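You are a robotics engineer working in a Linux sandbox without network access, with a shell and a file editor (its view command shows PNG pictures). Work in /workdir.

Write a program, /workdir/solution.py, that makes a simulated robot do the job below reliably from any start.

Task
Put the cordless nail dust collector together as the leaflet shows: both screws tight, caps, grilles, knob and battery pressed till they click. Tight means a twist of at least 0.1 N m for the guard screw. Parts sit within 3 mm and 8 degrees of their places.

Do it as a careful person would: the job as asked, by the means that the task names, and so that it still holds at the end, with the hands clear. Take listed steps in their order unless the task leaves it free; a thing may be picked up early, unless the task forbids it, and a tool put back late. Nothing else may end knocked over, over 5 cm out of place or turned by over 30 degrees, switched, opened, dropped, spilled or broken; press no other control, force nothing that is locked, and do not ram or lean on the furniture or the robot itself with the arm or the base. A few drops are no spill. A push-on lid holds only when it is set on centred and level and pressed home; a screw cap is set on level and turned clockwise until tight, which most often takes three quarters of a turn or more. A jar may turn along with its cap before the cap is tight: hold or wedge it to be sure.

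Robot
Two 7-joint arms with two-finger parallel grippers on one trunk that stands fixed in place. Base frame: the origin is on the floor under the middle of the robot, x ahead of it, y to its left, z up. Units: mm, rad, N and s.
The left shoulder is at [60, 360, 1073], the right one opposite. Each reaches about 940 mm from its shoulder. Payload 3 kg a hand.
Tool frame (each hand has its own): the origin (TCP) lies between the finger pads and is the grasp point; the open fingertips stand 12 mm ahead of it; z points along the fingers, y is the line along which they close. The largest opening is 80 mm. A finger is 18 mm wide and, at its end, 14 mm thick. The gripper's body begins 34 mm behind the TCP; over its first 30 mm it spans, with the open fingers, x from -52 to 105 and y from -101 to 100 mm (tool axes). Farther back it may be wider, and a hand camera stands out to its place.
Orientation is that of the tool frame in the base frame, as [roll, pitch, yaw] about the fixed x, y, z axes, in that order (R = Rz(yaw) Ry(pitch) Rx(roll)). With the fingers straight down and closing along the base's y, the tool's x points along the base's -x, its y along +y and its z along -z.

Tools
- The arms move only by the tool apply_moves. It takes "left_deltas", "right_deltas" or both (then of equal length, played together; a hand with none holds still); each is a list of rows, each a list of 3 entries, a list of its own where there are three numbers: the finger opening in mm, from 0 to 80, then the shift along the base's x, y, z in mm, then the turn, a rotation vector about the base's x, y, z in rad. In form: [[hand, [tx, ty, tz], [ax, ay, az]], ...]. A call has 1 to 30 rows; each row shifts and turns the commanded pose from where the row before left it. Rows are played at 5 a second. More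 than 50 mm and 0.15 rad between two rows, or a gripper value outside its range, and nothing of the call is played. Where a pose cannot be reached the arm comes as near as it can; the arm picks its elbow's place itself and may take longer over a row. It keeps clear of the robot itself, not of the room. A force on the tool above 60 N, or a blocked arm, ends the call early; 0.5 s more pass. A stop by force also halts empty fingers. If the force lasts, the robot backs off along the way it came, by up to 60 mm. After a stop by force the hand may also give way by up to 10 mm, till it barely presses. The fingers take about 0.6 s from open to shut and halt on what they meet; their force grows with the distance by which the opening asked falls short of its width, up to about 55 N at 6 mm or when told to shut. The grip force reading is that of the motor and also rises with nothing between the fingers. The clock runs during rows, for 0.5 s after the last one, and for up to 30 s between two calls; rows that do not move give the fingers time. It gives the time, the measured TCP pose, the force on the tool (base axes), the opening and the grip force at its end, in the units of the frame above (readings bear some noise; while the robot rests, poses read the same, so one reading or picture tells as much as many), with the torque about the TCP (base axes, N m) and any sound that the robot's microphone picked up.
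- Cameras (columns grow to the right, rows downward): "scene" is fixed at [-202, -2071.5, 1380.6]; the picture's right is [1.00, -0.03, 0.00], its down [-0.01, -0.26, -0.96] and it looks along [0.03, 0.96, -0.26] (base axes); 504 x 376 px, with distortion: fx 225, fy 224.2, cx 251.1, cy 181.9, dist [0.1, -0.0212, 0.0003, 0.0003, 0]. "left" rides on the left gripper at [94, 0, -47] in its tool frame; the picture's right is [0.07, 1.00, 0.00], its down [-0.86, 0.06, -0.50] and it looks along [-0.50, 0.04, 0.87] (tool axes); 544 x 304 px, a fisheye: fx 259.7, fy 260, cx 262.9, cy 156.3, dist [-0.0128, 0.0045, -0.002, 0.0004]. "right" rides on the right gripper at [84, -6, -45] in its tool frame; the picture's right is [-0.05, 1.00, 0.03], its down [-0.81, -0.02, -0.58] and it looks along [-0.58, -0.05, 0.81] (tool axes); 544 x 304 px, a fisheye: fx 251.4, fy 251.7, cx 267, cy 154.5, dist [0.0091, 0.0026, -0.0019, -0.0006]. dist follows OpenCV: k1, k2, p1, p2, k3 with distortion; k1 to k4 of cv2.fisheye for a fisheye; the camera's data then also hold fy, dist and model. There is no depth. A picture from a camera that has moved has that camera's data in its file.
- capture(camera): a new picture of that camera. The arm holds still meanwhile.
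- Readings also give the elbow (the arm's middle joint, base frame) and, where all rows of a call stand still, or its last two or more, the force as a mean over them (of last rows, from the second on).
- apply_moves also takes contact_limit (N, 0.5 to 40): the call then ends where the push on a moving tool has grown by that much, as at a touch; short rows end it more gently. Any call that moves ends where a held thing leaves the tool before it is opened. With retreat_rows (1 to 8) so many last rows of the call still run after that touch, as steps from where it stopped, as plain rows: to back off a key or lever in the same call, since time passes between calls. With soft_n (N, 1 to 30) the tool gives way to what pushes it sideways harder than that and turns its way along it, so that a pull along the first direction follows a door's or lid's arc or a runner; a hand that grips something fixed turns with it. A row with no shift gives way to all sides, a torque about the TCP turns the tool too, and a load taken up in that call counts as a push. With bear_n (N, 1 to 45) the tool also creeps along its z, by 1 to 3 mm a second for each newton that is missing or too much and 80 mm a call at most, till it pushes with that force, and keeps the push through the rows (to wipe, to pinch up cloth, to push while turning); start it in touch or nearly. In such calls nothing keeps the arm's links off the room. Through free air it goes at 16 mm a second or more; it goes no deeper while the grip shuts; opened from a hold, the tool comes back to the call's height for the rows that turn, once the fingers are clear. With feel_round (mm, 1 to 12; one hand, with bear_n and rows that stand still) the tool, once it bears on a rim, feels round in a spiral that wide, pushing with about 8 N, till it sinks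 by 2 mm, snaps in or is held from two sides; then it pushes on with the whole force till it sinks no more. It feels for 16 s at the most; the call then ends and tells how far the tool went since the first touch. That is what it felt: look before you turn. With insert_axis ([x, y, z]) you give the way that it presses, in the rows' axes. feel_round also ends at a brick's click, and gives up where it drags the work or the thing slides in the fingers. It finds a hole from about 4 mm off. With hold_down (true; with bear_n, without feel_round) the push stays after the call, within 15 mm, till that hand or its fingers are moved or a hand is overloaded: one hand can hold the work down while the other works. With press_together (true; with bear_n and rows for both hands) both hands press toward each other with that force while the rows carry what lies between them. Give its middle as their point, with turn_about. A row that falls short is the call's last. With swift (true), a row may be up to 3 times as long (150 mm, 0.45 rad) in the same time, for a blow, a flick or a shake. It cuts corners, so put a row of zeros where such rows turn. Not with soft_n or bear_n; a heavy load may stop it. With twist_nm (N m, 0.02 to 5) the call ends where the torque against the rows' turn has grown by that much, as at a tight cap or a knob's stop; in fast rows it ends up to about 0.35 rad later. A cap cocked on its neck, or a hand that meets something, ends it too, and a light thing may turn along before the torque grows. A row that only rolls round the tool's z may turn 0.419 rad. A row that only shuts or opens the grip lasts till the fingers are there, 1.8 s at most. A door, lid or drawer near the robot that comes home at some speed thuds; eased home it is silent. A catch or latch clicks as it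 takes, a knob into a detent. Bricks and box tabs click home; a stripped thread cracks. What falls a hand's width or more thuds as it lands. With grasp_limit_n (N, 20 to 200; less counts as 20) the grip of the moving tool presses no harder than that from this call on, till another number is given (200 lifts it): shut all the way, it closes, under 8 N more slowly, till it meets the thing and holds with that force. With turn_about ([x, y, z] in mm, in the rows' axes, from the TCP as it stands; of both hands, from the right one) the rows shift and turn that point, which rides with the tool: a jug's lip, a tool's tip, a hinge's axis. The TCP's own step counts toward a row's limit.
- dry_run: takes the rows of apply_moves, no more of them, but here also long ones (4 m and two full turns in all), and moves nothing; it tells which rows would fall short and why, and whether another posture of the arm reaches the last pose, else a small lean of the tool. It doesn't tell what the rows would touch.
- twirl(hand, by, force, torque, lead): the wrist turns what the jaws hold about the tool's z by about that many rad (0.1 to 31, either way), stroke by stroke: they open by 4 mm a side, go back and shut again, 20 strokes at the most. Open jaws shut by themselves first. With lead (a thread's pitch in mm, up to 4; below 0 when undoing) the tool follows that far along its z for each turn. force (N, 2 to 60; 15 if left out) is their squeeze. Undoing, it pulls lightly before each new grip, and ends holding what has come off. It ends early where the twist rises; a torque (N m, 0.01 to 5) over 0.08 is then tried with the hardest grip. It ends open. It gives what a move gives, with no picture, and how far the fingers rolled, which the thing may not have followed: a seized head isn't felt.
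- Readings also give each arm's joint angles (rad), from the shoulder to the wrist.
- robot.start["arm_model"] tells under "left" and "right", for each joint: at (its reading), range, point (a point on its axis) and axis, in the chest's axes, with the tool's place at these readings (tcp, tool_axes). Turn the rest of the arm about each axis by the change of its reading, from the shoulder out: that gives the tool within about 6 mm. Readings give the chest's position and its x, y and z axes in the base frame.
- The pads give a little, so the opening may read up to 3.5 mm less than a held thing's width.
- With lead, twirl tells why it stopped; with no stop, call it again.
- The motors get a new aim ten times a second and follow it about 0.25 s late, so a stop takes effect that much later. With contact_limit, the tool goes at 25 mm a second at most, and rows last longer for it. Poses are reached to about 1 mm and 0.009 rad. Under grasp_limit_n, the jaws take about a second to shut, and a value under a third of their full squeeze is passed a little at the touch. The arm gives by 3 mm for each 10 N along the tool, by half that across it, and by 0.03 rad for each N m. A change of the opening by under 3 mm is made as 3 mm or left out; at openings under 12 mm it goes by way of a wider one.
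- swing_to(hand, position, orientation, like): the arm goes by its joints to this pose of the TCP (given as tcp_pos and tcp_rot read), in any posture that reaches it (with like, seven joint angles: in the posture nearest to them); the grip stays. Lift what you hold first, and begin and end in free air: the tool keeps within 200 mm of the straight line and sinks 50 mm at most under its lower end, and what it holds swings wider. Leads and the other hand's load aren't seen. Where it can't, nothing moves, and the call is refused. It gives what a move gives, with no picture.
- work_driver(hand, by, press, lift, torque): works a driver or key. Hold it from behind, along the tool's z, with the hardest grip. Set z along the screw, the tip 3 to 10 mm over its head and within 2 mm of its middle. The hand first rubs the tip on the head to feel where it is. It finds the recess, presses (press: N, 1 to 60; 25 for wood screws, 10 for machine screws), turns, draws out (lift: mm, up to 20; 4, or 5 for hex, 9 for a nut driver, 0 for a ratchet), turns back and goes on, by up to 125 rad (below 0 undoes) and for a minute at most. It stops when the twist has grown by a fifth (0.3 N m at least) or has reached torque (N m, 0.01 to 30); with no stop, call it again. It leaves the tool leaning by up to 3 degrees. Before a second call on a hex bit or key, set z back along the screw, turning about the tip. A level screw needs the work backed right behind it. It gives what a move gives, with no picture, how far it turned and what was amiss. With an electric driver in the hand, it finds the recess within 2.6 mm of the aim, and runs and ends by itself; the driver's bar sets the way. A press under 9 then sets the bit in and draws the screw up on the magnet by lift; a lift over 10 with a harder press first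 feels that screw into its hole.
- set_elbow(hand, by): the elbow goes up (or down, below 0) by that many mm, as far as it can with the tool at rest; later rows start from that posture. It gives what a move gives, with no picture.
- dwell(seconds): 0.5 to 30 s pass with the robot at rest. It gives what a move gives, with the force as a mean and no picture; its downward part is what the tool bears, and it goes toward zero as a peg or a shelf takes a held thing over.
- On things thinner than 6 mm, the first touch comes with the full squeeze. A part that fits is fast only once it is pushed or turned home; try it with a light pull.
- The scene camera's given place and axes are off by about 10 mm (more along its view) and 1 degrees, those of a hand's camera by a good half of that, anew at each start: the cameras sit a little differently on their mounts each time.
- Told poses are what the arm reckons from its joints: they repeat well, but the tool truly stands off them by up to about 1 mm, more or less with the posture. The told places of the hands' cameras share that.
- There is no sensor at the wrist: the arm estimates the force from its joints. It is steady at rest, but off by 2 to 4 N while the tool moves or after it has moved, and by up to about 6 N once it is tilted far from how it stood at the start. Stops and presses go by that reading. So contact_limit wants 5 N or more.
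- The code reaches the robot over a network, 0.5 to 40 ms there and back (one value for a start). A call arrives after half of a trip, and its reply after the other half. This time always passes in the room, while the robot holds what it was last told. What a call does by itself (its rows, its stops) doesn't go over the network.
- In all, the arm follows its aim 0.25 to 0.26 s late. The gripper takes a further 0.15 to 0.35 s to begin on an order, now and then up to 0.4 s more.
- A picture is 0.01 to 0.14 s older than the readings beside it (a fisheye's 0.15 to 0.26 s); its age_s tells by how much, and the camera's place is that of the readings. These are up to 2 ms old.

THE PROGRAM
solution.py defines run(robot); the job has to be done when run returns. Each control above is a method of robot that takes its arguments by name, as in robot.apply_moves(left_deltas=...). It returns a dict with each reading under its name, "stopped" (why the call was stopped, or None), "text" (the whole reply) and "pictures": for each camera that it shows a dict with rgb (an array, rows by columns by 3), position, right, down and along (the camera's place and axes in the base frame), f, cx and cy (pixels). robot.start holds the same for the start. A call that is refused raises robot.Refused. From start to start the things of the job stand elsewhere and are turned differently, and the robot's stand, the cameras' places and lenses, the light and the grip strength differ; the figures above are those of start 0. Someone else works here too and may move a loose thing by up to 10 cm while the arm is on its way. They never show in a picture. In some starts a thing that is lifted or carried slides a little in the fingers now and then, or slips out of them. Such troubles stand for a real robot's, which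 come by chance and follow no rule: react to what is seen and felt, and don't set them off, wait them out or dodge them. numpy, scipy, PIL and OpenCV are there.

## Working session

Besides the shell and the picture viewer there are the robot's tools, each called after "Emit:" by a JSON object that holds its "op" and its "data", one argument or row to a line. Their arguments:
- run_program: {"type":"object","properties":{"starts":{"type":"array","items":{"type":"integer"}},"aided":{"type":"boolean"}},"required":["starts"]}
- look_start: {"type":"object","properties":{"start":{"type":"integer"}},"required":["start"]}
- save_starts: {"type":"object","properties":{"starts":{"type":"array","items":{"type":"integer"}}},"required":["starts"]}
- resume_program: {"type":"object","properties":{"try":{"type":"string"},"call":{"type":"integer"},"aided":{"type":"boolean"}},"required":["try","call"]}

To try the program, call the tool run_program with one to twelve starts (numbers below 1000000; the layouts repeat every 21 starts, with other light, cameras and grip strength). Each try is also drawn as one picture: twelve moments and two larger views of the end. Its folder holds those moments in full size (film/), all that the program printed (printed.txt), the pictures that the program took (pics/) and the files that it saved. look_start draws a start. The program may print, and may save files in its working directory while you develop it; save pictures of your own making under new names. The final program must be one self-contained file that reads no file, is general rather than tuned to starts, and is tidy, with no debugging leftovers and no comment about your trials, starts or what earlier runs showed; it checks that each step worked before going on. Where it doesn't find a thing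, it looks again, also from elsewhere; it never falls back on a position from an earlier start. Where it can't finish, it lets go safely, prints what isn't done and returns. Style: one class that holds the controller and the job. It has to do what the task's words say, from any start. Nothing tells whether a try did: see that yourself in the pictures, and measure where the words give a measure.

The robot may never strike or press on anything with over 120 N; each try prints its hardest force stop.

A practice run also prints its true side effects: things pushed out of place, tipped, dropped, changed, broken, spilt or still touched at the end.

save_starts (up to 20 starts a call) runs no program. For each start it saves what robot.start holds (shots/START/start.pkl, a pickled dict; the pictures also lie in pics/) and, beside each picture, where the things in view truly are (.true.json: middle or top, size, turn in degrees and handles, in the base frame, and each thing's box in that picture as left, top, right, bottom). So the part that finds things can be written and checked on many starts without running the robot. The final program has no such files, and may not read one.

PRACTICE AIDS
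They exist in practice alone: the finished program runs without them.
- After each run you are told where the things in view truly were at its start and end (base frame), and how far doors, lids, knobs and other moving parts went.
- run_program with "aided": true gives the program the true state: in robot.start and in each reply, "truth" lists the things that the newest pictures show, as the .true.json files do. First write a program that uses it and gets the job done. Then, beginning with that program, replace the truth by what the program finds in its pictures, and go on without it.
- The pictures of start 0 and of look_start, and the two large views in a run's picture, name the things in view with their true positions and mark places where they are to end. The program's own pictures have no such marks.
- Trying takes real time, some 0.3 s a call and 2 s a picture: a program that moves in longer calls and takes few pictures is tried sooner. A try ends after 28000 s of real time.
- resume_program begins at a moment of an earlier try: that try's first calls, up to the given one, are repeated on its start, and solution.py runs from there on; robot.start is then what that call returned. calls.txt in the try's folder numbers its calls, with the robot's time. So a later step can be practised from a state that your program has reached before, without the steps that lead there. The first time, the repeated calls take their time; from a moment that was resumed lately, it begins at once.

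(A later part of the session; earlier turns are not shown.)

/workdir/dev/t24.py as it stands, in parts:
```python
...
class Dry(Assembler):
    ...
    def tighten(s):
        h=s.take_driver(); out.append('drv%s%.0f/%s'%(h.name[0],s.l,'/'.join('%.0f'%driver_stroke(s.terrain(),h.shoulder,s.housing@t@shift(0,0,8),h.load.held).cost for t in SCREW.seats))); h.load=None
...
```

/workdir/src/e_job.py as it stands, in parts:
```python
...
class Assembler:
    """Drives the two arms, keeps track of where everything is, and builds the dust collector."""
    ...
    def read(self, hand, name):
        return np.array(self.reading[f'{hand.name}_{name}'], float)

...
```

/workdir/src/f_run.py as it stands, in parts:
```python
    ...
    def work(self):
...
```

```bash
cd /workdir && sed -n 1,330p src/e_job.py
```

```text
# ---------------------------------------------------------------- the controller and the job

PARTS = (FAN, CAP, GUARD, SCREW, FILTER, GRILLE, BATTERY, KNOB, REST)
SEARCH_ORDER = (DRIVER, REST, FAN, BATTERY, FILTER, GUARD, GRILLE, CAP, KNOB, SCREW)
SURVEY = ((-96, 360, 155, 0, 14), (-96, 110, 135, 0, 15), (0, 53, 130, 90, 12), (81, 110, 130, 170, 19), (67, 360, 145, 165, 24))
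SURE, LIKELY = .52, .4
ATTEMPTS = 4
THREAD, PITCH, ROLL_STEP = 7, 1, 23.5


def middle_of(part):
    return carry(part.pose, part.kind.form.middle)


class Setback(Exception):
    """A step did not go as planned."""


class Assembler:
    """Drives the two arms, keeps track of where everything is, and builds the dust collector."""

    def __init__(self, robot):
        self.robot, self.reading, self.sounds = robot, robot.start, []
        self.hands = [Record(name=name, side=side, offset=np.zeros(3), correction=np.eye(4), opening=80., load=None,
                             shoulder=robot.start['chest position'] + np.array([60., 360 * side, 0]),
                             parking=shift(500, 470 * side, 1080) @ DOWN) for name, side in SIDE.items()]
        for hand in self.hands:
            hand.aim = self.tool(hand)
            hand.mount = inverse(hand.aim) @ told_pose(robot.start['pictures'][hand.name])
            hand.posture = self.read(hand, 'joint angles')
        self.shoulders = [hand.shoulder for hand in self.hands]
        self.housing = self.board = self.leaflet = None
        self.parts, self.done, self.map = [], [], Record(key=None)
        self.drawn, self.doubts = 0, {}

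    # ------------------------------------------------------------ moving

    def read(self, hand, name):
        return np.array(self.reading[f'{hand.name}_{name}'], float)

    def tool(self, hand):
        pose = shift(*self.read(hand, 'tcp_pos') + hand.offset)
        pose[:3, :3] = Rotation.from_euler('xyz', self.read(hand, 'tcp_rot')).as_matrix()
        return pose

    def rows(self, hand, poses):
        rows = []
        for pose in poses:
            rows.append([float(hand.opening), (pose - hand.aim)[:3, 3].tolist(),
                         np.radians(rotation_of(pose @ inverse(hand.aim))).tolist()])
            hand.aim = pose
        return rows

    def play(self, *tracks, **options):
        """Plays the rows of one hand or of both. Tells whether they were played to the end."""
        for first in range(0, len(tracks[0][1]), 30):
            self.reading = self.robot.apply_moves(
                **{f'{hand.name}_deltas': rows[first:first + 30] for hand, rows in tracks}, **options)
            text, stopped = self.reading['text'], self.reading['stopped']
            self.sounds += re.findall('snap|click|pop|crack', ' '.join(re.findall('heard:.*', text)))
            if stopped or 'out of reach' in text or 'bear_n' in options:
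                for hand, _ in tracks:
                    hand.aim = self.tool(hand)
                if 'left the tool' in text:
                    raise Setback('it slipped out of the fingers')
                return False
        return True

    def move(self, hand, *goals, stride=48.):
        """Goes through free air by way of the goals and comes to rest. Tells whether the tool got there."""
        rows = [row for goal in (*goals, goals[-1]) for row in self.rows(hand, steps(hand.aim, goal, stride))]
        self.play((hand, rows))
        error = inverse(goals[-1]) @ self.tool(hand)
        hand.aim = hand.aim @ twist(.35 * untwist(inverse(hand.aim) @ self.tool(hand)))
        hand.unloaded = self.read(hand, 'ft_force')
        return length(error[:3, 3]) < 5 and length(rotation_of(error)) < 2.5

    def lower(self, hand, distance, stride=5., limit=8, up=Z):
        """Goes straight down until the tool meets something. Tells how much of the distance is left."""
        goal = shift(*-distance * up) @ hand.aim
        if not self.play((hand, self.rows(hand, steps(hand.aim, goal, stride))), contact_limit=limit):
            hand.aim = shift(*up * (up @ (hand.aim - goal)[:3, 3])) @ goal
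        return up @ (self.tool(hand) - goal)[:3, 3]

    def lift(self, hand, distance, up=Z):
        self.play((hand, self.rows(hand, steps(hand.aim, shift(*distance * up) @ hand.aim, 12))))

    def press(self, hand, force, deepest, ease=True):
        """Pushes down until the force is reached, something clicks or the tool is at the deepest height.

        The arm bends toward its shoulder under the load, so the push is aimed a little outward.
        Tells the lowest height that the tool reached.
        """
        outward = unit((hand.aim[:3, 3] - hand.shoulder) * (1, 1, 0))
        begun, heard, push = hand.aim, len(self.sounds), np.zeros(3)
        while push[2] < force - 2 and len(self.sounds) == heard and self.tool(hand)[2, 3] > deepest and (begun - hand.aim)[2, 3] < 70:
            step = np.clip((force - push[2]) / 3, 1, 4) * (.19 * outward - Z) + np.clip(push * (.12, .12, 0), -1, 1)
            if not self.play((hand, self.rows(hand, [shift(*step) @ hand.aim]))):
                break
            push = self.read(hand, 'ft_force') - hand.unloaded
        reached = self.tool(hand)[2, 3]
        if ease:
            self.play((hand, self.rows(hand, steps(hand.aim, shift(0, 0, reached - begun[2, 3]) @ begun, 10))))
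        return reached

    def set_fingers(self, hand, opening, **options):
        hand.opening = min(opening, 80)
        self.play((hand, self.rows(hand, [hand.aim] * 2)), **options)

    def fly(self, hand, goal):
        points = [BODY, finger_points(self.read(hand, 'width')), finger_points(hand.opening)]
        if hand.load:
            points.append(carry(hand.load.held, hand.load.kind.form.hull[::3]))
        return self.move(hand, *flight(self.terrain(), hand.shoulder, hand.aim, goal, np.vstack(points), self.ceiling()))

    def unwind(self, hand):
        """Brings the arm to its parking place in its first posture."""
        self.move(hand, shift(0, 0, max(self.ceiling() + 170 - hand.aim[2, 3], 0)) @ hand.aim)
        self.reading = self.robot.swing_to(
            hand=hand.name, position=hand.parking[:3, 3].tolist(), orientation=[np.pi, 0, np.pi], like=hand.posture.tolist())
        hand.aim = self.tool(hand)

    def park(self, hand):
        if length((hand.aim - hand.parking)[:3, 3]) > 10:
            if not self.fly(hand, hand.parking) or np.abs(self.read(hand, 'joint angles') - hand.posture).max() > 1.5:
                self.unwind(hand)

    def travel(self, hand, goal, alone=True):
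        """Takes the hand over all things to the goal, with the other hand out of the way."""
        if alone:
            self.park(self.other(hand))
        if not self.fly(hand, goal):
            self.unwind(hand)
            if not self.fly(hand, goal):
                raise Setback('the arm does not get there')

    @staticmethod
    def feasible(plan):
        if not np.isfinite(plan.cost):
            raise Setback('no hand can get at it')
        return plan

    def other(self, hand):
        return self.hands[hand is self.hands[0]]

    # ------------------------------------------------------------ what stands where

    def assembly(self):
        """The shape of the housing with the parts that are on it."""
        return joined([(SHAPES['housing'], np.zeros(3))] + [(p.kind.form, p.seat[:3, 3]) for p in self.parts if p.fitted])

    def loose(self, *without):
        away = [id(part) for part in (*without, *(hand.load for hand in self.hands))]
        return [part for part in self.parts if not part.fitted and id(part) not in away]

    def things(self, *without):
        fixed = [(self.assembly(), self.housing), (SHAPES['blocks'], self.board), (SHAPES['leaflet'], self.leaflet)]
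        return [(form, pose) for form, pose in fixed if pose is not None] + [(p.kind.form, p.pose) for p in self.loose(*without)]

    def terrain(self, *without):
        things = self.things(*without) + [(SHAPES['board'], self.board)] if self.board is not None else []
        key = [(len(form.hull), pose.round(1).tolist()) for form, pose in things]
        if key != self.map.key:
            self.map = Record(key=key, terrain=make_terrain(things, self.board[2, 3] + TABLE if things else 0))
        return self.map.terrain

    def ceiling(self):
        """A height that no loose part reaches."""
        return self.shoulders[0][2] - 150 if self.board is None else self.board[2, 3] + 8

    # ------------------------------------------------------------ looking

    def look(self, hand):
        picture = self.robot.capture(camera=hand.name)['pictures'][hand.name]
        return make_view(picture, hand, self.read(hand, 'width'))

    def look_from(self, hand, tool):
        hand.opening = 80
        self.travel(hand, tool)
        return self.look(hand)

    def overview(self):
        """Finds the housing roughly."""
        for hand, y in ((self.hands[1], -130), (self.hands[0], 60), (self.hands[1], -300), (self.hands[0], 250)):
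            view = self.look_from(hand, shift(560, y, hand.shoulder[2] - 15) @ DOWN)
            fit = find_housing(view, hand.shoulder[2] - 300)
            note('overview', fit.share, fit.pose[:3, 3])  #D
            if fit.share > .4:
                self.housing = self.board = levelled(fit.pose)
                self.leaflet = find_leaflet([view], self.housing)
                return
        raise Setback('the housing is not to be seen')

    def look_around(self, hand):
        """Pictures of the hand's half of the board from the front, the side and the back."""
        tools = [self.board @ shift(x, y * hand.side, z) @ turn(Z, -yaw * hand.side) @ turn(Y, pitch) @ DOWN
                 for x, y, z, yaw, pitch in SURVEY]
        return [self.look_from(hand, within_reach(self.terrain(), hand.shoulder, tool)) for tool in tools]

    def touch(self, point, hands, leeway=5):
        """Sets the shut fingertips of one of the hands down on the point. Tells that hand, and the height that it feels."""
        plan = pressing(self.terrain(), [h.shoulder for h in hands], point, [h.aim for h in hands])
        hand = hands[self.feasible(plan).arm]
        hand.opening = 0
        self.travel(hand, shift(0, 0, leeway + 15) @ plan.choice)
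        if self.lower(hand, leeway + 12) < 2:
            self.lower(hand, 9, stride=1.2, limit=6)
        return hand, point[2] + (self.tool(hand) - plan.choice)[2, 3]

    def survey(self):
        """Measures the housing with each hand, sets both to the same frame, and finds all other things."""
        self.overview()
        views = []
        for hand in self.hands[::-1]:
            own = [self.look_from(hand, self.board @ shift(-170, 150 * hand.side, 250) @ DOWN)] + self.look_around(hand)
            self.housing = calibrate(own, self.housing)[0]
            note('calibrated', hand.name, housing=self.housing)  #D
            level = self.touch(carry(self.housing, (-62, 90 * hand.side, 0)), [hand])[1]
            felt = abs(level - self.housing[2, 3]) < 4
            self.housing, hand.correction = calibrate(own, self.housing, level if felt else None)
            note('felt', hand.name, housing=self.housing)  #D
            if views:
                hand.offset = (self.board - self.housing)[:3, 3]
                hand.aim = shift(*hand.offset) @ hand.aim
            self.housing = self.board = shift(*hand.offset) @ self.housing
            views += [altered(view, camera=shift(*hand.offset) @ view.camera) for view in own]
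        self.leaflet = find_leaflet([view for view in views if view.camera[0, 2] > .2], self.housing)
        note('leaflet', (inverse(self.housing) @ self.leaflet)[:3, 3])  #D
        return views

    def find_housing_again(self, views, screens=(), span=0):
        """Follows the housing, which stands loose on the board. Tells its pose as these views show it."""
        form, poses = self.assembly(), [self.housing]
        if span:
            poses = sweep(views, form, [self.housing @ turn(Z, a) for a in spread(span / 3, 1)],
                          lattice(spread(span, 1.5), spread(span, 1.5), [0]), 2, screens)
        fit = best_fit(views, form, poses, (3, 3, .4, .05, .05, 1), screens=screens)
        note('housing', span, fit.share, untwist(inverse(self.housing) @ fit.pose))  #D
        if fit.share < .38:
            if span:
                raise Setback('the housing is not where it was')
            return self.find_housing_again(views, screens, 30)
        self.housing = shift(0, 0, (self.board - fit.pose)[2, 3]) @ levelled(fit.pose)
        return fit.pose

    def look_again(self):
        """Looks over the whole board and finds everything anew."""
        views = [view for hand in sorted(self.hands, key=lambda hand: hand.aim[2, 3]) for view in self.look_around(hand)]
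        self.find_housing_again(views[1:4] + views[6:9], span=45)
        poses = sweep(views, SHAPES['blocks'], [self.board @ turn(Z, a) for a in spread(2, .5)], lattice(spread(20, 1), spread(8, 1), [0]), 2)
        self.board = levelled(best_fit(views, SHAPES['board'], poses, (3, 3, .001, .001, .001, 1), screens=self.things()[:1]).pose)
        note('board', board=self.board)  #D
        self.take_stock(views)

    def inspect(self, kind, spot, part=None):
        """The best fit of a part of the kind at the spot, seen from near."""
        ridge = part.pose[:3, 1] if part and kind is REST else np.zeros(3)
        plan = self.feasible(viewpoints(self.terrain(), self.shoulders, spot, kind.form.radius, self.ceiling(), ridge))
        views = [self.look_from(self.hands[plan.arm], tool) for tool in plan.choice]
        fit = examine(kind, views, self.board, self.things(part), spot)
        if kind is BATTERY:
            fit.pose = label_up(views, fit.pose, self.things(part))
        note('inspect', fit.share, **{kind.name: fit.pose})  #D
        return fit

    def find(self, kind, views):
        """The pose of a part of the kind that is not yet known, or None."""
        things, front = self.things(), min(self.drawn - 215, -172)
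        spots = likely_spots(kind, views, self.board, things, front, 6 if kind.small else 2)
        if not kind.form.shiny:
            fits = sorted(((examine(kind, views, self.board, things, spot), spot) for spot in spots), key=lambda f: -f[0].evidence)
            note('find', kind, *[f.share for f, _ in fits], *[versus(kind.name, f.pose, sum((v.truth for v in views), [])) for f, _ in fits[:1]])  #D
            if fits and fits[0][0].share > SURE:
                return fits[0][0].pose
            spots = [spot for _, spot in fits[:3]]
        best = Record(pose=None, share=LIKELY)
        for spot in spots:
            if best.share < SURE:
                with suppress(Setback):
                    best = max(best, self.inspect(kind, spot), key=lambda fit: fit.share)
        return best.pose

    def take_stock(self, views):
        self.parts = [part for part in self.parts if part.fitted]
        for kind in SEARCH_ORDER:
            for _ in range(max(len(kind.seats), 1) - sum(part.kind is kind for part in self.parts)):
                pose = self.find(kind, views)
                if pose is None:
                    break
                self.parts.append(Record(kind=kind, pose=settled(kind, pose, self.board), fitted=None))

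    def locate(self, part):
        fit = self.inspect(part.kind, middle_of(part), part)
        if fit.share < LIKELY:
            raise Setback('it is no longer there')
        part.pose = settled(part.kind, fit.pose, self.board)

    def see_load(self, hand, views):
        """Measures how the part sits between the fingers."""
        part, form = hand.load, hand.load.kind.form
        views = [altered(v, camera=inverse(v.tool) @ v.camera, screens=[(v.screens[0][0], np.eye(4))]) for v in views]
        fit = refine(views, form, part.held, (2, .5, .5, 1, 3, 1))
        if fit.extent > 20 and fit.share < .6:
            poses = sweep(views, form, [turn(Y, a) @ part.held for a in spread(24, 4)], lattice(spread(10, .6), [0], spread(10, .6)), 3)
            slid = best_fit(views, form, poses, (2, .5, 2, 1, 3, 1))
            note('  slid?', fit.share, slid.share, untwist(slid.pose @ inverse(part.held)))  #D
            fit = slid if slid.share > max(fit.share + .15, LIKELY) and slid.evidence > fit.evidence else fit
        note('held', fit.share, int(fit.extent), carry(fit.pose, form.middle) - carry(part.held, form.middle), rotation_of(fit.pose @ inverse(part.held)), **{part.kind.name: self.tool(hand) @ fit.pose})  #D
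        if fit.share > .25:
            part.held = fit.pose

    # ------------------------------------------------------------ picking and placing

    def pick(self, part, hand, grip, pose):
        """Takes the part, which lies at the pose, with the grip."""
        tool, form = pose @ grip.tool, part.kind.form
        up = unit(Z - tool[:3, 1] * tool[2, 1])
        hand.opening = min(grip.width + SPARE, 80)
        self.travel(hand, shift(*32 * up) @ tool)
        there = refine([self.look(hand)], form, pose, (2, 2, .5, .5, .5, 2), screens=nearby(self.things(part), pose[:3, 3], 150))
        note('pick', part, hand, tool, there.share, int(there.extent), (there.pose - pose)[:3, 3], **{part.kind.name: pose})  #D
        if there.extent > 25 and there.share < .2:
            raise Setback('it is no longer there')
        if self.lower(hand, 32, up=up) > 3.5:
            self.lift(hand, 25, up)
            raise Setback('the fingers met something')
        self.set_fingers(hand, 0, grasp_limit_n=200)
        if abs(self.read(hand, 'width') + 1 - grip.width) > (3 if grip.seats else 6):
```

```bash
cd /workdir && sed -n 331,640p src/e_job.py; cat src/f_run.py
```

```text
            self.let_go(hand)
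            raise Setback('the grip missed')
        part.held = twist(untwist(inverse(self.tool(hand)) @ tool) * (1, 0, 1, 0, 1, 0)) @ inverse(grip.tool)
        hand.load, part.pose = part, pose
        self.lift(hand, 24)

    def let_go(self, hand):
        hand.load = None
        self.set_fingers(hand, max(self.read(hand, 'width') + SPARE, 16))
        self.lift(hand, 24)

    def set_down(self, hand, landing, pose):
        """Lowers the load to its landing and lets it go, so that it comes to rest at the pose."""
        self.travel(hand, shift(0, 0, 28) @ landing @ inverse(hand.load.held))
        if self.lower(hand, 24) > 3 or self.lower(hand, 4.5, stride=1.5, limit=6) > 7:
            self.lift(hand, 20)
            raise Setback('the spot is taken')
        hand.load.pose = pose
        self.let_go(hand)

    def plan(self, part, goal, aside=False, avoid=None, without=None):
        """The next hop of the part on its way to the goal."""
        kind, terrain = part.kind, self.terrain(part, without)
        doubts = self.doubts.setdefault(kind.name, np.zeros((2, len(GRIPS[kind.name]))))
        hop = next_hop(kind, terrain, self.shoulders, part.pose, goal, [], doubts, aside)
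        if hop.cost > RELAY_COST + 3:
            stops = [s for s in relays(kind, terrain, self.board)
                     if avoid is None or length(carry(s.pose, kind.form.hull) - avoid).min() > 70]
            hop = next_hop(kind, terrain, self.shoulders, part.pose, goal, stops, doubts, aside)
        note('plan', part, hop.cost, self.hands[hop.arm], hop.way, 'direct' if hop.stop is goal else carry(inverse(self.board), hop.end[:3, 3]).round(), hop.start @ hop.grip.tool, hop.end @ hop.grip.tool)  #D
        return hop

    def goal(self, kind, seat):
        """Where the fingers take a part. They cannot follow a grille down beside the guard's tab."""
        return stop(self.housing @ seat @ shift(0, 0, 3 * (kind is GRILLE)), seat=True)

    def make_hop(self, part, hop):
        hand = self.hands[hop.arm]
        self.doubts[part.kind.name][hop.arm, hop.way] += 1
        self.pick(part, hand, hop.grip, hop.start)
        if hop.stop.seat:
            self.insert(hand, levelled(inverse(self.housing) @ hop.end))
        else:
            self.set_down(hand, hop.end, hop.stop.pose)
        self.doubts[part.kind.name][hop.arm, hop.way] -= 1

    def set_aside(self, part, avoid):
        """Moves a part to a free spot of the board, away from the point to avoid."""
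        self.locate(part)
        self.make_hop(part, self.feasible(self.plan(part, self.goal(part.kind, part.kind.seats[0]), True, avoid)))

    def clear_for(self, planner, point, part=None):
        """The planner's plan; a part near the point that rules it out is first set aside."""
        plan = planner(None)
        if not np.isfinite(plan.cost):
            others = [other for other in self.loose(part) if other.kind is not DRIVER]
            others = sorted(others, key=lambda other: length(carry(other.pose, other.kind.form.hull) - point).min())[:3]
            for other in ([other for other in others if np.isfinite(planner(other).cost)] or others)[:1]:
                self.set_aside(other, point)
                plan = planner(None)
        return self.feasible(plan)

    # ------------------------------------------------------------ putting parts in

    def insert(self, hand, seat):
        """Sets the load into its seat, which is given in the housing's frame, and lets it go."""
        part, kind = hand.load, hand.load.kind
        self.sounds.clear()

        def tool_at(housing, height):
            return housing @ shift(0, 0, height) @ seat @ inverse(part.held)

        entry = kind.entry + (kind.seats[0] - seat)[2, 3]
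        for attempt in range(3):
            self.travel(hand, tool_at(self.housing, entry + 30))
            views = [self.look(hand)]
            self.see_load(hand, views)
            housing = self.find_housing_again(views, [(kind.form, views[0].tool @ part.held)])
            if not np.isfinite(crowding(self.terrain(), tool_at(housing, 4)[None], self.read(hand, 'width')[None] - 4)):
                raise Setback('it has slid in the fingers')
            self.move(hand, tool_at(housing, entry + 6), stride=12)
            views.append(self.look(hand))
            self.see_load(hand, views)
            for view in views:
                view.screens.append((kind.form, view.tool @ part.held))
            housing = self.find_housing_again(views)
            self.move(hand, tool_at(housing, entry + 3))
            bottom = tool_at(housing, 0)[2, 3]
            self.lower(hand, entry + 4, stride=2, limit=7)
            note('lowered', self.tool(hand)[2, 3] - bottom, 'of', entry)  #D
            if self.tool(hand)[2, 3] - bottom > entry - 2.5:
                self.play((hand, self.rows(hand, [hand.aim] * 3)), bear_n=12, feel_round=3, insert_axis=[0, 0, -1])
                note('felt round', self.tool(hand)[2, 3] - bottom)  #D
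            if kind not in (FAN, GUARD, SCREW) and not self.sounds:
                self.press(hand, 16, bottom - 1)
            if self.tool(hand)[2, 3] - bottom < entry - 2.5:
                return self.let_go(hand)
            self.lift(hand, 12)
        raise Setback('it does not go in')

    def check_seat(self, part, hand):
        """Makes sure by sight that the part is in its seat."""
        form, pose = part.kind.form, self.housing @ part.seat
        others = joined([(SHAPES['housing'], np.zeros(3))] + [(p.kind.form, p.seat[:3, 3]) for p in self.parts if p.fitted and p is not part])
        fit = refine([self.look(hand)], form, pose, (2, 2, .5, 2, 2, 2), screens=[(others, self.housing)])
        note('seated', fit.share, int(fit.extent), untwist(inverse(pose) @ fit.pose), **{part.kind.name: pose})  #D

    def press_home(self, part):
        """Presses the part down from above and feels whether it is home."""
        kind, top = part.kind, carry(self.housing @ part.seat, part.kind.height * Z)
        hand, level = self.touch(top, self.hands, kind.entry)
        needs_click = kind.clicks and self.sounds[-1:] not in (['snap'], ['click'])
        if needs_click or kind in (FILTER, REST) or level > top[2] + 1.5:
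            above_tip = self.tool(hand)[2, 3] - level
            level = self.press(hand, 54 if needs_click else 30, top[2] + above_tip - 5) - above_tip
        note('pressed', level - top[2], self.sounds)  #D
        hand.opening = 0
        self.move(hand, shift(0, 0, 30) @ hand.aim)
        self.check_seat(part, hand)
        if not -4.5 < level - top[2] < 2:
            if not 0 < level - top[2] < kind.entry - 2:
                part.fitted = None
            raise Setback('it is not in its seat')
        if kind.clicks and self.sounds[-1:] not in (['snap'], ['click']):
            raise Setback('it has not clicked')

    def mount(self, kind, number):
        """Fetches a part of the kind and makes it fast in the seat of that number."""
        seat = kind.seats[number - 1]
        part = next((part for part in self.parts if part.kind is kind and part.fitted == number), None)
        if part is None:
            parts = [part for part in self.loose() if part.kind is kind]
            if not parts:
                raise Setback('it is nowhere to be seen')
            part = min(parts, key=lambda part: len(parts) > 1 and min(self.plan(part, self.goal(kind, seat)).cost, 40)
                       - part.pose[1, 3] * np.sign(seat[1, 3]) / 200)
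        for _ in range(5):
            if not part.fitted:
                self.locate(part)
                hop = self.clear_for(lambda other: self.plan(part, self.goal(kind, seat), without=other), middle_of(part), part)
                self.make_hop(part, hop)
                part.fitted, part.seat = number if hop.stop.seat else None, seat
        if not part.fitted:
            raise Setback('it does not come to lie the right way')
        return self.run_down(part) if kind is SCREW else self.press_home(part)

    # ------------------------------------------------------------ the screws

    def roll(self, hand, rows, sink=0.):
        """Rolls the wrist clockwise by so many rows, sinking by so much in each."""
        step = shift(0, 0, sink) @ turn(Z, np.sign(rows) * ROLL_STEP)
        self.play((hand, self.rows(hand, [hand.aim @ np.linalg.matrix_power(step, k + 1) for k in range(abs(rows))])))

    def run_down(self, screw):
        """Turns the screw down with the fingers until its head lies on the guard."""
        for attempt in range(3):
            point = carry(self.housing, (*screw.seat[:2, 3], SCREW.height))
            hand = min(self.hands, key=lambda hand: length(point - hand.shoulder))
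            proud = self.touch(point - THREAD * Z, [hand], 10)[1] - (point[2] - THREAD) if attempt else THREAD - 1
            note('proud', proud)  #D
            if proud < -2.5 or proud > THREAD + 2:
                screw.fitted = None
                raise Setback('it is not in its hole')
            if proud < 1:
                return
            away = point - hand.shoulder
            yaw = np.degrees(np.arctan2(away[1], away[0])) - 45 * hand.side + 6 * ROLL_STEP
            hand.opening = 20
            self.travel(hand, shift(*point + (proud - THREAD + 9.3 + 16) * Z) @ turn(Z, yaw) @ DOWN)
            if self.lower(hand, 16, stride=3, limit=6) > 2:
                self.lift(hand, 20)
                raise Setback('the fingers met something')
            screw.seat = shift(*screw.seat[:2, 3], -THREAD)
            for _ in range(int(proud / PITCH * 360 / (12 * ROLL_STEP)) + 2):
                self.set_fingers(hand, 0, grasp_limit_n=20 if proud > 0 else 200)
                if abs(self.read(hand, 'width') - 10) > 2.5:
                    break
                sink = PITCH * ROLL_STEP / 360 * (proud > .4)
                self.roll(hand, 12, sink)
                proud -= PITCH * 12 * ROLL_STEP / 360
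                self.set_fingers(hand, 17)
                self.roll(hand, -12)
            self.let_go(hand)
        raise Setback('it does not turn down')

    def aim_driver(self, hand, screw):
        """Brings the screwdriver's tip over the screw while the other hand watches. Tells the stroke to make."""
        driver, watcher = hand.load, self.other(hand)
        head = screw.seat @ shift(0, 0, SCREW.height)
        stroke = self.feasible(driver_stroke(self.terrain(), hand.shoulder, self.housing @ head, driver.held)).choice
        stroke = inverse(self.housing) @ stroke
        self.travel(hand, self.housing @ shift(0, 0, 22) @ stroke[6 + 4 * hand.side] @ inverse(driver.held))
        views, watcher.opening = [], 80
        for tool in self.feasible(onlooking(self.terrain(), watcher.shoulder, (self.housing @ head)[:3, 3], hand.aim)).choice:
            if not views:
                self.travel(watcher, tool @ shift(0, 0, -120), alone=False)
            self.move(watcher, tool)
            views.append(self.look(watcher))
        self.move(watcher, watcher.aim @ shift(0, 0, -120))
        self.park(watcher)
        tool = self.tool(hand)
        poses = sweep(views, DRIVER.form, [tool @ turn(X, a) @ turn(Y, b) @ driver.held for a in spread(3, 3) for b in spread(9, 3)],
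                      lattice(spread(8, .8), spread(8, .8), spread(6, 2)), 3)
        fit = best_fit(views, DRIVER.form, poses, (5, 5, 3, 3, 3, .1))
        note('tip', fit.share, (fit.pose - tool @ driver.held)[:3, 3], rotation_of(fit.pose @ inverse(tool @ driver.held)), driver=fit.pose)  #D
        if fit.share < .3:
            raise Setback('the screwdriver has slid in the fingers')
        driver.held = inverse(tool) @ fit.pose
        return self.find_housing_again(views) @ stroke

    def take_driver(self):
        driver = next((part for part in self.loose() if part.kind is DRIVER), None)
        if driver is None:
            raise Setback('the screwdriver is nowhere to be seen')
        self.locate(driver)

        def planner(other):
            costs, poses = holds(DRIVER, self.terrain(driver, other), self.shoulders, [[driver.pose]], DRIVER.spins)
            costs = costs[0] + [grip.cost for grip in GRIPS['driver']]
            return cheapest(costs, list(zip(GRIPS['driver'], poses[0, costs.min(1).argmin()])))

        plan = self.clear_for(planner, carry(driver.pose, 170 * Z), driver)
        self.pick(driver, self.hands[plan.arm], *plan.choice)
        return self.hands[plan.arm]

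    # ------------------------------------------------------------ bringing the work within reach

    def slide_board(self, distance):
        """Pushes the board away from the robot, or toward it, by its two blocks."""
        blocks, way = SHAPES['blocks'].solids[::-1], np.sign(distance)
        tools = [self.clear_for(lambda other: pushing(self.terrain(other), hand.shoulder, self.board, block, way),
                                carry(self.board, block.hull.mean(0))).choice for hand, block in zip(self.hands, blocks)]
        for hand, tool in zip(self.hands, tools):
            hand.opening = 0
            self.travel(hand, shift(0, 0, 40) @ tool, alone=hand is self.hands[0])
            if self.lower(hand, 40) > 3:
                raise Setback('the fingers met something')
        slide = shift(*self.board[:3, 0] * (distance + 8 * way))
        self.play(*[(hand, self.rows(hand, steps(hand.aim, slide @ hand.aim, 4.01))) for hand in self.hands], contact_limit=30)
        gone = np.mean([self.board[:3, 0] @ (self.tool(hand) - tool)[:3, 3] for hand, tool in zip(self.hands, tools)])
        gone = way * max(abs(gone) - 7, 0)
        slide = shift(*self.board[:3, 0] * gone)
        self.board, self.housing, self.drawn = slide @ self.board, slide @ self.housing, self.drawn - gone
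        for part in self.loose():
            part.pose = slide @ part.pose
        for step in (-5 * way * self.board[:3, 0], 50 * Z):
            self.play(*[(hand, self.rows(hand, steps(hand.aim, shift(*step) @ hand.aim, 15))) for hand in self.hands])
        note('slid', gone)  #D
        if abs(gone - distance) > 12:
            raise Setback('the board does not slide')

    def pick_costs(self, part, terrain, shoulders):
        costs = holds(part.kind, terrain, shoulders, [[part.pose]], part.kind.spins)[0][0]
        return (costs + [grip.cost for grip in GRIPS[part.kind.name]]).min(1)

    def before_board(self, distance):
        """The parts that the board would push along the table if it were drawn nearer by the distance."""
        hulls = [(part, carry(inverse(self.board) @ part.pose, part.kind.form.hull)) for part in self.loose()]
        return [part for part, hull in hulls if distance and part.kind is not DRIVER and
                ((hull[:, 0] < -168) & (hull[:, 0] > -185 - distance) & (hull[:, 2] < BOARD - 5)).any()]

    def draw_board(self):
        """Draws the board nearer if parts or seats lie at the end of the arms' reach."""
        missing = [kind.name for kind in PARTS if sum(part.kind is kind for part in self.parts) < len(kind.seats)]
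        if missing:
            raise Setback(f'a {missing[0]} is nowhere to be seen')
        distances = np.array([d for d in (0, 30, 50, 70, 90) if d + self.drawn < 95])
        shoulders = [shoulder + d * self.board[:3, 0] for d in distances for shoulder in self.shoulders]
        costs = distances / 30 + 6 * (distances > 0) + [4 * len(self.before_board(d)) for d in distances]
        for part in self.loose():
            if length((middle_of(part) - self.shoulders)[:, :2]).min() > 730:
                costs += np.minimum(self.pick_costs(part, self.terrain(part), shoulders), 40).reshape(-1, 2).min(1)
        for seat in SCREW.seats + KNOB.seats + BATTERY.seats:
            tool = self.housing @ shift(*seat[:2, 3], 30) @ DOWN
            efforts = np.reshape([strain(self.terrain(), shoulder, tool[None]) for shoulder in shoulders], (-1, 2)).min(1)
            costs += np.minimum(efforts, 5 if seat[0, 3] > 50 else 40)
        distance = distances[costs.argmin()]
        note('draw', distance, costs, *self.before_board(distance))  #D
        if distance:
            for part in self.before_board(distance):
                self.set_aside(part, carry(self.board, (-90, 310, BOARD)))
            self.slide_board(-distance)
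            self.look_again()

    def free_hemmed_parts(self):
        """Moves parts away from the housing that the parts put in before them would keep the hand from."""
        for part in self.loose():
            if part.kind in PARTS[3:] and (np.abs(carry(inverse(self.housing), middle_of(part))[:2]) < (200, 230)).all():
                earlier = [(kind.form, self.housing @ seat) for kind in PARTS[:PARTS.index(part.kind)] for seat in kind.seats]
                fixed = self.things(*self.parts) + [(SHAPES['board'], self.board)]
                now, later = (self.pick_costs(part, make_terrain(things, self.board[2, 3] + TABLE), self.shoulders).min()
                              for things in (fixed, fixed + earlier))
                note('hemmed?', part, now, later)  #D
                if later > now + 6:
                    self.set_aside(part, middle_of(part))

    # ------------------------------------------------------------ the job

    def empty_hands(self):
        """Puts whatever a hand holds back where it was taken, or else on a free spot."""
        for hand in self.hands:
            if hand.load and self.read(hand, 'width') < 4:
                hand.load = None
            if hand.load:
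                part = hand.load
                spots = [middle_of(part)] + free_spots(self.terrain(), self.board, 4)
                for spot in spots:
                    pose = shift(*(spot - spots[0])[:2], 0) @ part.pose
                    with suppress(Setback):
                        if hand.load:
                            self.set_down(hand, pose, pose)
            if hand.load:
                self.lower(hand, 200)
                self.let_go(hand)

    def persist(self, step, *arguments):
        """Does a step; after a setback, takes a new look at everything and tries again."""
        for attempt in range(ATTEMPTS):
            try:
                if attempt:
                    self.empty_hands()
                    self.look_again()
                return step(*arguments)
            except (Setback, self.robot.Refused) as setback:
                note('SETBACK', setback)  #D
                reason = setback
        raise Setback(reason)

    def work(self):
        tasks = [('draw the board nearer', self.draw_board), ('make room', self.free_hemmed_parts)]
        for kind in PARTS:
            tasks += [(f'fit {kind.name} {number + 1}', self.mount, kind, number + 1) for number in range(len(kind.seats))]
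            tasks += [('tighten the screws', self.tighten)] * (kind is SCREW)
        try:
            if not self.parts:
                self.take_stock(self.survey())
            for name, *step in tasks:
                if name not in self.done:
                    checkpoint(self, name)  #D
                    self.persist(*step)
                    self.done.append(name)
        except Setback as setback:
            print(f'Stopped because {setback}. Not done:', ', '.join(name for name, *_ in tasks if name not in self.done))
        checkpoint(self, 'end')  #D
        self.empty_hands()
        if self.drawn > 15:
            self.persist(lambda: self.slide_board(self.drawn))
        for hand in self.hands:
            self.park(hand)


def run(robot):
    Assembler(robot).work()
```

```bash
cd /workdir && cat dev/build.py dev/wrap.py dev/off.py dev/t24.py dev/m_collect.py
```

```text
"""build.py final | build.py [main.py] [try call]"""
import sys,glob,re
src=''.join(open(f).read() for f in sorted(glob.glob('/workdir/src/*.py'))); a=sys.argv[1:]
if a==['final']: src=re.sub(r'(?m)^.*  #D\n','',src)
else:
    src+=open('/workdir/dev/wrap.py').read()
    if a and a[0].endswith('.py'): src+=open(a.pop(0)).read()
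    if a: src+='RESUME=(%r,%s)\n'%(a[0],a[1])
compile(src,'solution.py','exec'); open('/workdir/solution.py','w').write(src); print(src.count('\n'),'lines')

# ======================= DEV WRAPPER
import pickle, time, os, traceback
np.set_printoptions(precision=1, suppress=True, linewidth=200)
cv2.setNumThreads(1)
KINDS = {k.name: k for k in (FAN, CAP, GUARD, SCREW, FILTER, GRILLE, BATTERY, KNOB, REST, DRIVER)}
NAMES={'fan':'fan wheel','cap':'hub cap','guard':'fan guard','screw':'guard screw','filter':'filter cartridge','grille':'filter grille','battery':'battery pack','knob':'speed knob','rest':'wrist rest','driver':'cross screwdriver','housing':'dust collector housing','board':'dust collector board','leaflet':'dust collector leaflet'}
STD=('time_s','left_tcp','right_tcp','left_ft','right_ft','left_mom','right_mom','left_wid','right_wid','left_grip','right_grip','left_joint','right_joint','left_elbow','right_elbow','chest','left joints allow','right joints allow','left_mean','right_mean')
DEV = Record(log=None, calls=0, truth=[], t0=time.time(), sim=0, pic=None)
class Pk(pickle.Pickler):
    def persistent_id(s, o):
        if isinstance(o, Record) and KINDS.get(getattr(o, 'name', None)) is o: return o.name
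class Up(pickle.Unpickler):
    def persistent_load(s, n): return KINDS[n]
def dump(o, f):
    with open(f, 'wb') as h: Pk(h).dump(o)
def undump(f): return Up(open(f, 'rb')).load()
def fmt(a):
    if isinstance(a, (float, np.floating)): return '%.2f' % a
    if isinstance(a, np.ndarray) and a.shape == (4, 4): return '<%s %s %.0f>' % (a[:3, 3].round(), lean_and_yaw(a)[0][:2].round(), lean_and_yaw(a)[1])
    if isinstance(a, Record): return getattr(a, 'name', None) or (a.kind.name if hasattr(a, 'kind') else '.')
    return str(a)
def versus(name, pose, truth=None):
    c = carry(pose, SHAPES[name].middle); T = [t for t in (truth or DEV.truth) if t['name'] == NAMES[name]]
    if not T: return '%s@%s t%.0f' % (name, c, angle_between(pose[:3, 2], Z))
    t = min(T, key=lambda t: length(c - t['centre']))
    return '%s@%s err%s t%.0f/%d' % (name, c.round(), c - t['centre'], angle_between(pose[:3, 2], Z), t['tilt'])
def note(*a, **k):
    if DEV.log: print('#%d' % DEV.calls, *map(fmt, a), *[versus(n, p) for n, p in k.items()], file=DEV.log, flush=True)
class Proxy:
    def __init__(s, robot): s.r = robot; s.start = robot.start; s.Refused = robot.Refused
    def __getattr__(s, name):
        def call(**k):
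            t = time.time(); o = getattr(s.r, name)(**k); DEV.calls += 1
            if name == 'capture':
                DEV.truth = o.get('truth') or []; DEV.pic = dict(o['pictures'][k['camera']])
            elif name != 'dry_run':
                h = k.get('hand') or ('left' if 'left_deltas' in k else 'right'); DEV.sim = o['time_s']
                txt = '|'.join(l for l in o['text'].split('\n') if not l.startswith(STD))
                txt = re.sub(r'stopped in row (\d+).*?the force on the tool changed[^|]*', r'TOUCH\1', txt); txt = re.sub(r'stops so far[^|]*', '', txt)
                print('  %d %s%s n%d t%.0f/%.0f' % (DEV.calls, h[0], '' if name == 'apply_moves' else ' ' + name, len(k.get(h + '_deltas', ())), o['time_s'], time.time() - DEV.t0), np.array(o[h + '_tcp_pos']), 'F', np.array(o[h + '_ft_force']).round(), 'M%.2f' % o[h + '_moment'][2],
                      'w%.1f/%.0f' % (o[h + '_width'], o[h + '_grip_force']), *['%s=%s' % (a[:5], b) for a, b in k.items() if np.isscalar(b) and a != 'hand'], txt[:260], file=DEV.log, flush=True)
            return o
        return call
def pack(v): return dict(vars(altered(v, image=v.image.astype(np.uint8), grain=None, glint=None, screens=None, colour=None)), opening=v.opening)
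def unpack(d):
    v = Record(**{**d, **layers(d['image'].astype(np.float32)), 'screens': [(fingers(d['opening']), d['tool'])]}); del v.colour
    return v
_look = Assembler.look
def look(self, hand):
    v = _look(self, hand); v.opening = float(self.read(hand, 'width')); v.truth = DEV.truth; v.call = DEV.calls; v.hand = hand.name
    dump((pack(v), state(self)), 'v%04d.pk' % DEV.calls); return v
Assembler.look = look
def state(self): return {k: v for k, v in vars(self).items() if k not in ('robot', 'map', 'views')}
def checkpoint(self, tag):
    dump(state(self), 'ck%04d.pk' % DEV.calls); note('=====', tag)
def restore(f, robot=None):
    a = Assembler.__new__(Assembler); vars(a).update(undump(f) if isinstance(f, str) else f); a.robot = robot; a.map = Record(key=None); a.views = []
    return a
def run(robot):
    DEV.log = open('log.txt', 'w')
    if RESUME:
        a = restore('/workdir/runs/%s/ck%04d.pk' % RESUME, Proxy(robot)); DEV.calls = RESUME[1]
    else: a = Assembler(Proxy(robot))
    try: MAIN(a)
    except Exception: print(traceback.format_exc()[-600:]); note(traceback.format_exc())
    print('sim %.0f real %.0f cpu %.0f calls %d' % (DEV.sim, time.time() - DEV.t0, time.process_time(), DEV.calls))
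RESUME = None
def MAIN(a): a.work()
"""offline helpers"""
import glob,sys
exec(''.join(open(f).read() for f in sorted(glob.glob('/workdir/src/*.py')))+open('/workdir/dev/wrap.py').read())
np.set_printoptions(precision=2,suppress=True,linewidth=170)
def rundir(n,r='*'): return sorted(glob.glob('/workdir/runs/%s_start%s'%(r,n)))[-1]
def view(d,call):
    v,s=undump('%s/v%04d.pk'%(d if '/' in d else '/workdir/runs/'+d,call)); return unpack(v),restore(s)
def surveyed(n):
    d=os.path.dirname(sorted(glob.glob('/workdir/runs/*_start%d/close.pk'%n))[-1]); V,s=undump(d+'/survey.pk'); return d,[unpack(v) for v in V],restore(s)
def truths(views):
    T=[]
    for v in views[::-1]:
        for t in v.truth:
            if not any(u['name']==t['name'] and length(np.subtract(u['centre'],t['centre']))<9 for u in T): T.append(t)
    return T
def show(im,f=os.environ.get('OUT','/workdir/v/a.png')): cv2.imwrite(f,np.clip(im,0,255).astype(np.uint8)[:,:,::-1])
def tile(ims,cols):
    ims=ims or [np.zeros((1,170,3),np.uint8)]
    h=max(i.shape[0] for i in ims); w=max(i.shape[1] for i in ims); M=np.zeros((h*((len(ims)+cols-1)//cols),w*cols,3),np.uint8)
    for k,i in enumerate(ims): M[k//cols*h:k//cols*h+i.shape[0],k%cols*w:k%cols*w+i.shape[1]]=i
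    return M
def overlay(v,form,pose,size=260,half=None,text='',screens=(),dots=True):
    u=project(v,carry(pose,form.hull)); c=(u.min(0)+u.max(0))/2; half=half or min(272,(u.max(0)-u.min(0)).max()/2*1.25+4); k=size/2/half
    A=np.array([[-k,0,size/2+k*c[0]],[0,-k,size/2+k*c[1]]]); im=cv2.warpAffine((255*(v.image/255)**.75).astype(np.uint8),A,(size,size),flags=cv2.INTER_CUBIC)
    if dots:
      for m in match_edges([v],form,pose,2,screens):
        for a,o,w in zip(project(v,carry(pose,m.place)),m.offset,m.weight): cv2.circle(im,tuple(np.round((A@np.r_[a,1])*8).astype(int).tolist()),8,(0,255,0) if abs(o)<.8 and w>.1 else (255,0,0),-1,cv2.LINE_AA,3)
    cv2.putText(im,text,(2,12),0,.42,(255,255,0),1); return im
"""dry planning of the whole job"""
exec(open('/workdir/dev/off.py').read())
import io
class Dry(Assembler):
    def locate(s,p): pass
    def pick(s,part,hand,grip,pose): hand.load=part; part.held=inverse(grip.tool); s.l=angle_between((pose@grip.tool)[:3,2],-Z)
    def make_hop(s,part,hop):
        Assembler.make_hop(s,part,hop); l2=angle_between((hop.end@hop.grip.tool)[:3,2],-Z)
        if not hop.stop.seat or hop.cost>5.5: out.append('%s%s%.0f(%.0f,%.0f)%s'%(part.kind.name[:3],'LR'[hop.arm],hop.cost,s.l,l2,'' if hop.stop.seat else '>'))
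    def insert(s,hand,seat): hand.load=None
    def set_down(s,hand,landing,pose): hand.load.pose=pose; hand.load=None
    def press_home(s,p): pass
    def run_down(s,p): p.seat=shift(*p.seat[:2,3],-THREAD)
    def look_again(s): pass
    def park(s,h): pass
    def tighten(s):
        h=s.take_driver(); out.append('drv%s%.0f/%s'%(h.name[0],s.l,'/'.join('%.0f'%driver_stroke(s.terrain(),h.shoulder,s.housing@t@shift(0,0,8),h.load.held).cost for t in SCREW.seats))); h.load=None
    def persist(s,step,*a):
        try: step(*a)
        except Setback as e: out.append('FAIL:%s:%s'%(a[0].name if a else step.__name__,str(e)[:7]))
    def slide_board(s,distance):
        for hand,block in zip(s.hands,SHAPES['blocks'].solids[::-1]): s.clear_for(lambda o:pushing(s.terrain(o),hand.shoulder,s.board,block,np.sign(distance)),carry(s.board,block.hull.mean(0)))
        S=shift(*s.board[:3,0]*distance); s.board,s.housing,s.drawn=S@s.board,S@s.housing,s.drawn-distance; out.append('[%d]'%distance)
        for p in s.loose(): p.pose=S@p.pose
checkpoint=inspect=lambda *a:0
for n in map(int,sys.argv[1:]):
    a=restore('dev/stock%d.pk'%n); a.__class__=Dry; DEV.log=io.StringIO(); out=[]; t0=time.time(); a.work(); print(n,'%.0fs'%(time.time()-t0),*out,flush=True)
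    if os.environ.get('V'): print(DEV.log.getvalue())
show(tile([],1))
def MAIN(a):
    views=a.survey(); dump(([pack(v) for v in views],state(a)),'survey.pk'); T=[]
    for v in views:
        for t in v.truth:
            if not any(u['name']==t['name'] and length(np.subtract(u['centre'],t['centre']))<9 for u in T): T.append(t)
    for n,k in KINDS.items():
        for t in T:
            if t['name']==NAMES[n]: a.parts.append(Record(kind=k,fitted=False,pose=resting(k.form,turn(Z,t['yaw']+90*(k is not DRIVER))@k.attitudes[0],np.array(t['centre']),a.board[2,3]+BOARD),t=t))
    out=[]
    for p in sorted([p for p in a.parts if p.kind.name in('screw','cap','knob','battery','rest','driver')],key=lambda p:-p.pose[1,3]):
        try: out.append((p.kind,p.t,[v.call for v in a.close_views(np.array(p.t['centre']),p.kind.form.radius)]))
        except Setback as e: note('SETBACK',p,e)
    dump(out,'close.pk')
```

```bash
cd /workdir && python3 - <<'E'
s=open('src/e_job.py').read()
s=s.replace('''    # ------------------------------------------------------------ bringing the work within reach
''','''    def tighten(self):
        pass

    # ------------------------------------------------------------ bringing the work within reach
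''')
open('src/e_job.py','w').write(s)
E
cat > dev/m_once.py <<'E'
ATTEMPTS=1
def MAIN(a):
    a.empty_hands=lambda:1/0
    a.work()
E
python3 dev/build.py dev/m_once.py
```

```text
1752 lines
```

Emit:
{"op": "run_program", "data": {
  "starts": [4,18],
  "aided": true
}}

```text
start 4: the program ran to its end; ended at 5 s after 3 calls; force stops 0; side effects: none; picture: runs/030_start4/film.png
truly, at the start (base frame, mm): fan guard middle [859.0, 193.0, 751.0], turned -69.0 degrees; fan wheel middle [659.0, 290.0, 748.0], turned 146.0 degrees; filter cartridge middle [841.0, -332.0, 749.0], turned 27.0 degrees; fan wheel middle [577.0, 27.0, 748.0], turned -9.0 degrees; filter cartridge middle [821.0, -425.0, 749.0], turned 81.0 degrees; wrist rest middle [583.0, 198.0, 756.0], turned 80.0 degrees; hub cap middle [575.0, -86.0, 744.0], turned -113.0 degrees; guard screw middle [676.0, -453.0, 744.0], turned -76.0 degrees; filter grille middle [839.0, -522.0, 745.0], turned 163.0 degrees; hub cap middle [728.0, 240.0, 744.0], turned 120.0 degrees; guard screw middle [674.0, -416.0, 744.0], turned -62.0 degrees; filter grille middle [647.0, -557.0, 745.0], turned 18.0 degrees; speed knob middle [882.0, -39.0, 747.0], turned 137.0 degrees; battery pack middle [726.0, -435.0, 749.0], turned -102.0 degrees; dust collector housing middle [733.0, -132.0, 766.0], turned -92.0 degrees; dust collector board middle [728.0, -132.0, 741.0], turned -92.0 degrees
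truly, at the end (base frame, mm): fan guard middle [859.0, 193.0, 751.0], turned -69.0 degrees; fan wheel middle [659.0, 290.0, 748.0], turned 146.0 degrees; filter cartridge middle [841.0, -332.0, 749.0], turned 27.0 degrees; fan wheel middle [577.0, 27.0, 748.0], turned -9.0 degrees; filter cartridge middle [821.0, -425.0, 749.0], turned 81.0 degrees; wrist rest middle [583.0, 198.0, 756.0], turned 80.0 degrees; hub cap middle [575.0, -86.0, 744.0], turned -113.0 degrees; guard screw middle [676.0, -453.0, 744.0], turned -76.0 degrees; filter grille middle [839.0, -522.0, 745.0], turned 163.0 degrees; hub cap middle [728.0, 240.0, 744.0], turned 120.0 degrees; guard screw middle [674.0, -416.0, 744.0], turned -62.0 degrees; filter grille middle [647.0, -557.0, 745.0], turned 18.0 degrees; speed knob middle [882.0, -39.0, 747.0], turned 137.0 degrees; battery pack middle [726.0, -435.0, 749.0], turned -102.0 degrees; dust collector housing middle [733.0, -132.0, 766.0], turned -92.0 degrees; dust collector board middle [728.0, -132.0, 741.0], turned -92.0 degrees
)
    ~~~~~~~~~~~~~^^
  File "solution.py", line 1180, in overview
    view = self.look_from(hand, shift(560, y, hand.shoulder[2] - 15) @ DOWN)
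  File "solution.py", line 1175, in look_from
    return self.look(hand)
           ~~~~~~~~~^^^^^^
  File "solution.py", line 1731, in look
    dump((pack(v), state(self)), 'v%04d.pk' % DEV.calls); return v
    ~~~~^^^^^^^^^^^^^^^^^^^^^^^^^^^^^^^^^^^^^^^^^^^^^^^^
  File "solution.py", line 1695, in dump
    with open(f, 'wb') as h: Pk(h).dump(o)
                             ~~~~~~~~~~^^^
AttributeError: Can't get local object 'MAIN.<locals>.<lambda>'

sim 4 real 5 cpu 1 calls 3

start 18: the program ran to its end; ended at 5 s after 3 calls; force stops 0; side effects: none; picture: runs/030_start18/film.png
truly, at the start (base frame, mm): fan guard middle [839.0, 240.0, 739.0], turned 74.0 degrees; fan wheel middle [715.0, 333.0, 736.0], turned 141.0 degrees; filter cartridge middle [792.0, -238.0, 737.0], turned 113.0 degrees; fan wheel middle [564.0, 14.0, 736.0], turned 104.0 degrees; filter cartridge middle [787.0, -325.0, 737.0], turned 88.0 degrees; wrist rest middle [632.0, 262.0, 746.0], turned 86.0 degrees; hub cap middle [593.0, -107.0, 732.0], turned 128.0 degrees; filter grille middle [810.0, -431.0, 733.0], turned -13.0 degrees; hub cap middle [584.0, 313.0, 732.0], turned 154.0 degrees; filter grille middle [647.0, -455.0, 733.0], turned 10.0 degrees; speed knob middle [650.0, -343.0, 735.0], turned 99.0 degrees; battery pack middle [721.0, -377.0, 737.0], turned -76.0 degrees; cross screwdriver middle [579.0, -336.0, 743.0], turned -94.0 degrees; dust collector housing middle [720.0, -55.0, 754.0], turned -94.0 degrees; dust collector board middle [715.0, -55.0, 729.0], turned -94.0 degrees
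truly, at the end (base frame, mm): fan guard middle [839.0, 240.0, 739.0], turned 74.0 degrees; fan wheel middle [715.0, 333.0, 736.0], turned 141.0 degrees; filter cartridge middle [792.0, -238.0, 737.0], turned 113.0 degrees; fan wheel middle [564.0, 14.0, 736.0], turned 104.0 degrees; filter cartridge middle [787.0, -325.0, 737.0], turned 88.0 degrees; wrist rest middle [632.0, 262.0, 746.0], turned 86.0 degrees; hub cap middle [593.0, -107.0, 732.0], turned 128.0 degrees; filter grille middle [810.0, -431.0, 733.0], turned -13.0 degrees; hub cap middle [584.0, 313.0, 732.0], turned 154.0 degrees; filter grille middle [647.0, -455.0, 733.0], turned 10.0 degrees; speed knob middle [650.0, -343.0, 735.0], turned 99.0 degrees; battery pack middle [721.0, -377.0, 737.0], turned -76.0 degrees; dust collector housing middle [720.0, -55.0, 754.0], turned -94.0 degrees; cross screwdriver middle [579.0, -336.0, 743.0], turned -94.0 degrees; dust collector board middle [715.0, -55.0, 729.0], turned -94.0 degrees
)
    ~~~~~~~~~~~~~^^
  File "solution.py", line 1180, in overview
    view = self.look_from(hand, shift(560, y, hand.shoulder[2] - 15) @ DOWN)
  File "solution.py", line 1175, in look_from
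    return self.look(hand)
           ~~~~~~~~~^^^^^^
  File "solution.py", line 1731, in look
    dump((pack(v), state(self)), 'v%04d.pk' % DEV.calls); return v
    ~~~~^^^^^^^^^^^^^^^^^^^^^^^^^^^^^^^^^^^^^^^^^^^^^^^^
  File "solution.py", line 1695, in dump
    with open(f, 'wb') as h: Pk(h).dump(o)
                             ~~~~~~~~~~^^^
AttributeError: Can't get local object 'MAIN.<locals>.<lambda>'

sim 5 real 6 cpu 1 calls 3
```

```bash
cd /workdir && cat > dev/m_once.py <<'E'
ATTEMPTS=1
class Halt(Exception): pass
def _halt(self): raise Halt()
Assembler.empty_hands=_halt
def MAIN(a):
    with suppress(Halt): a.work()
E
python3 dev/build.py dev/m_once.py
```

```text
1754 lines
```

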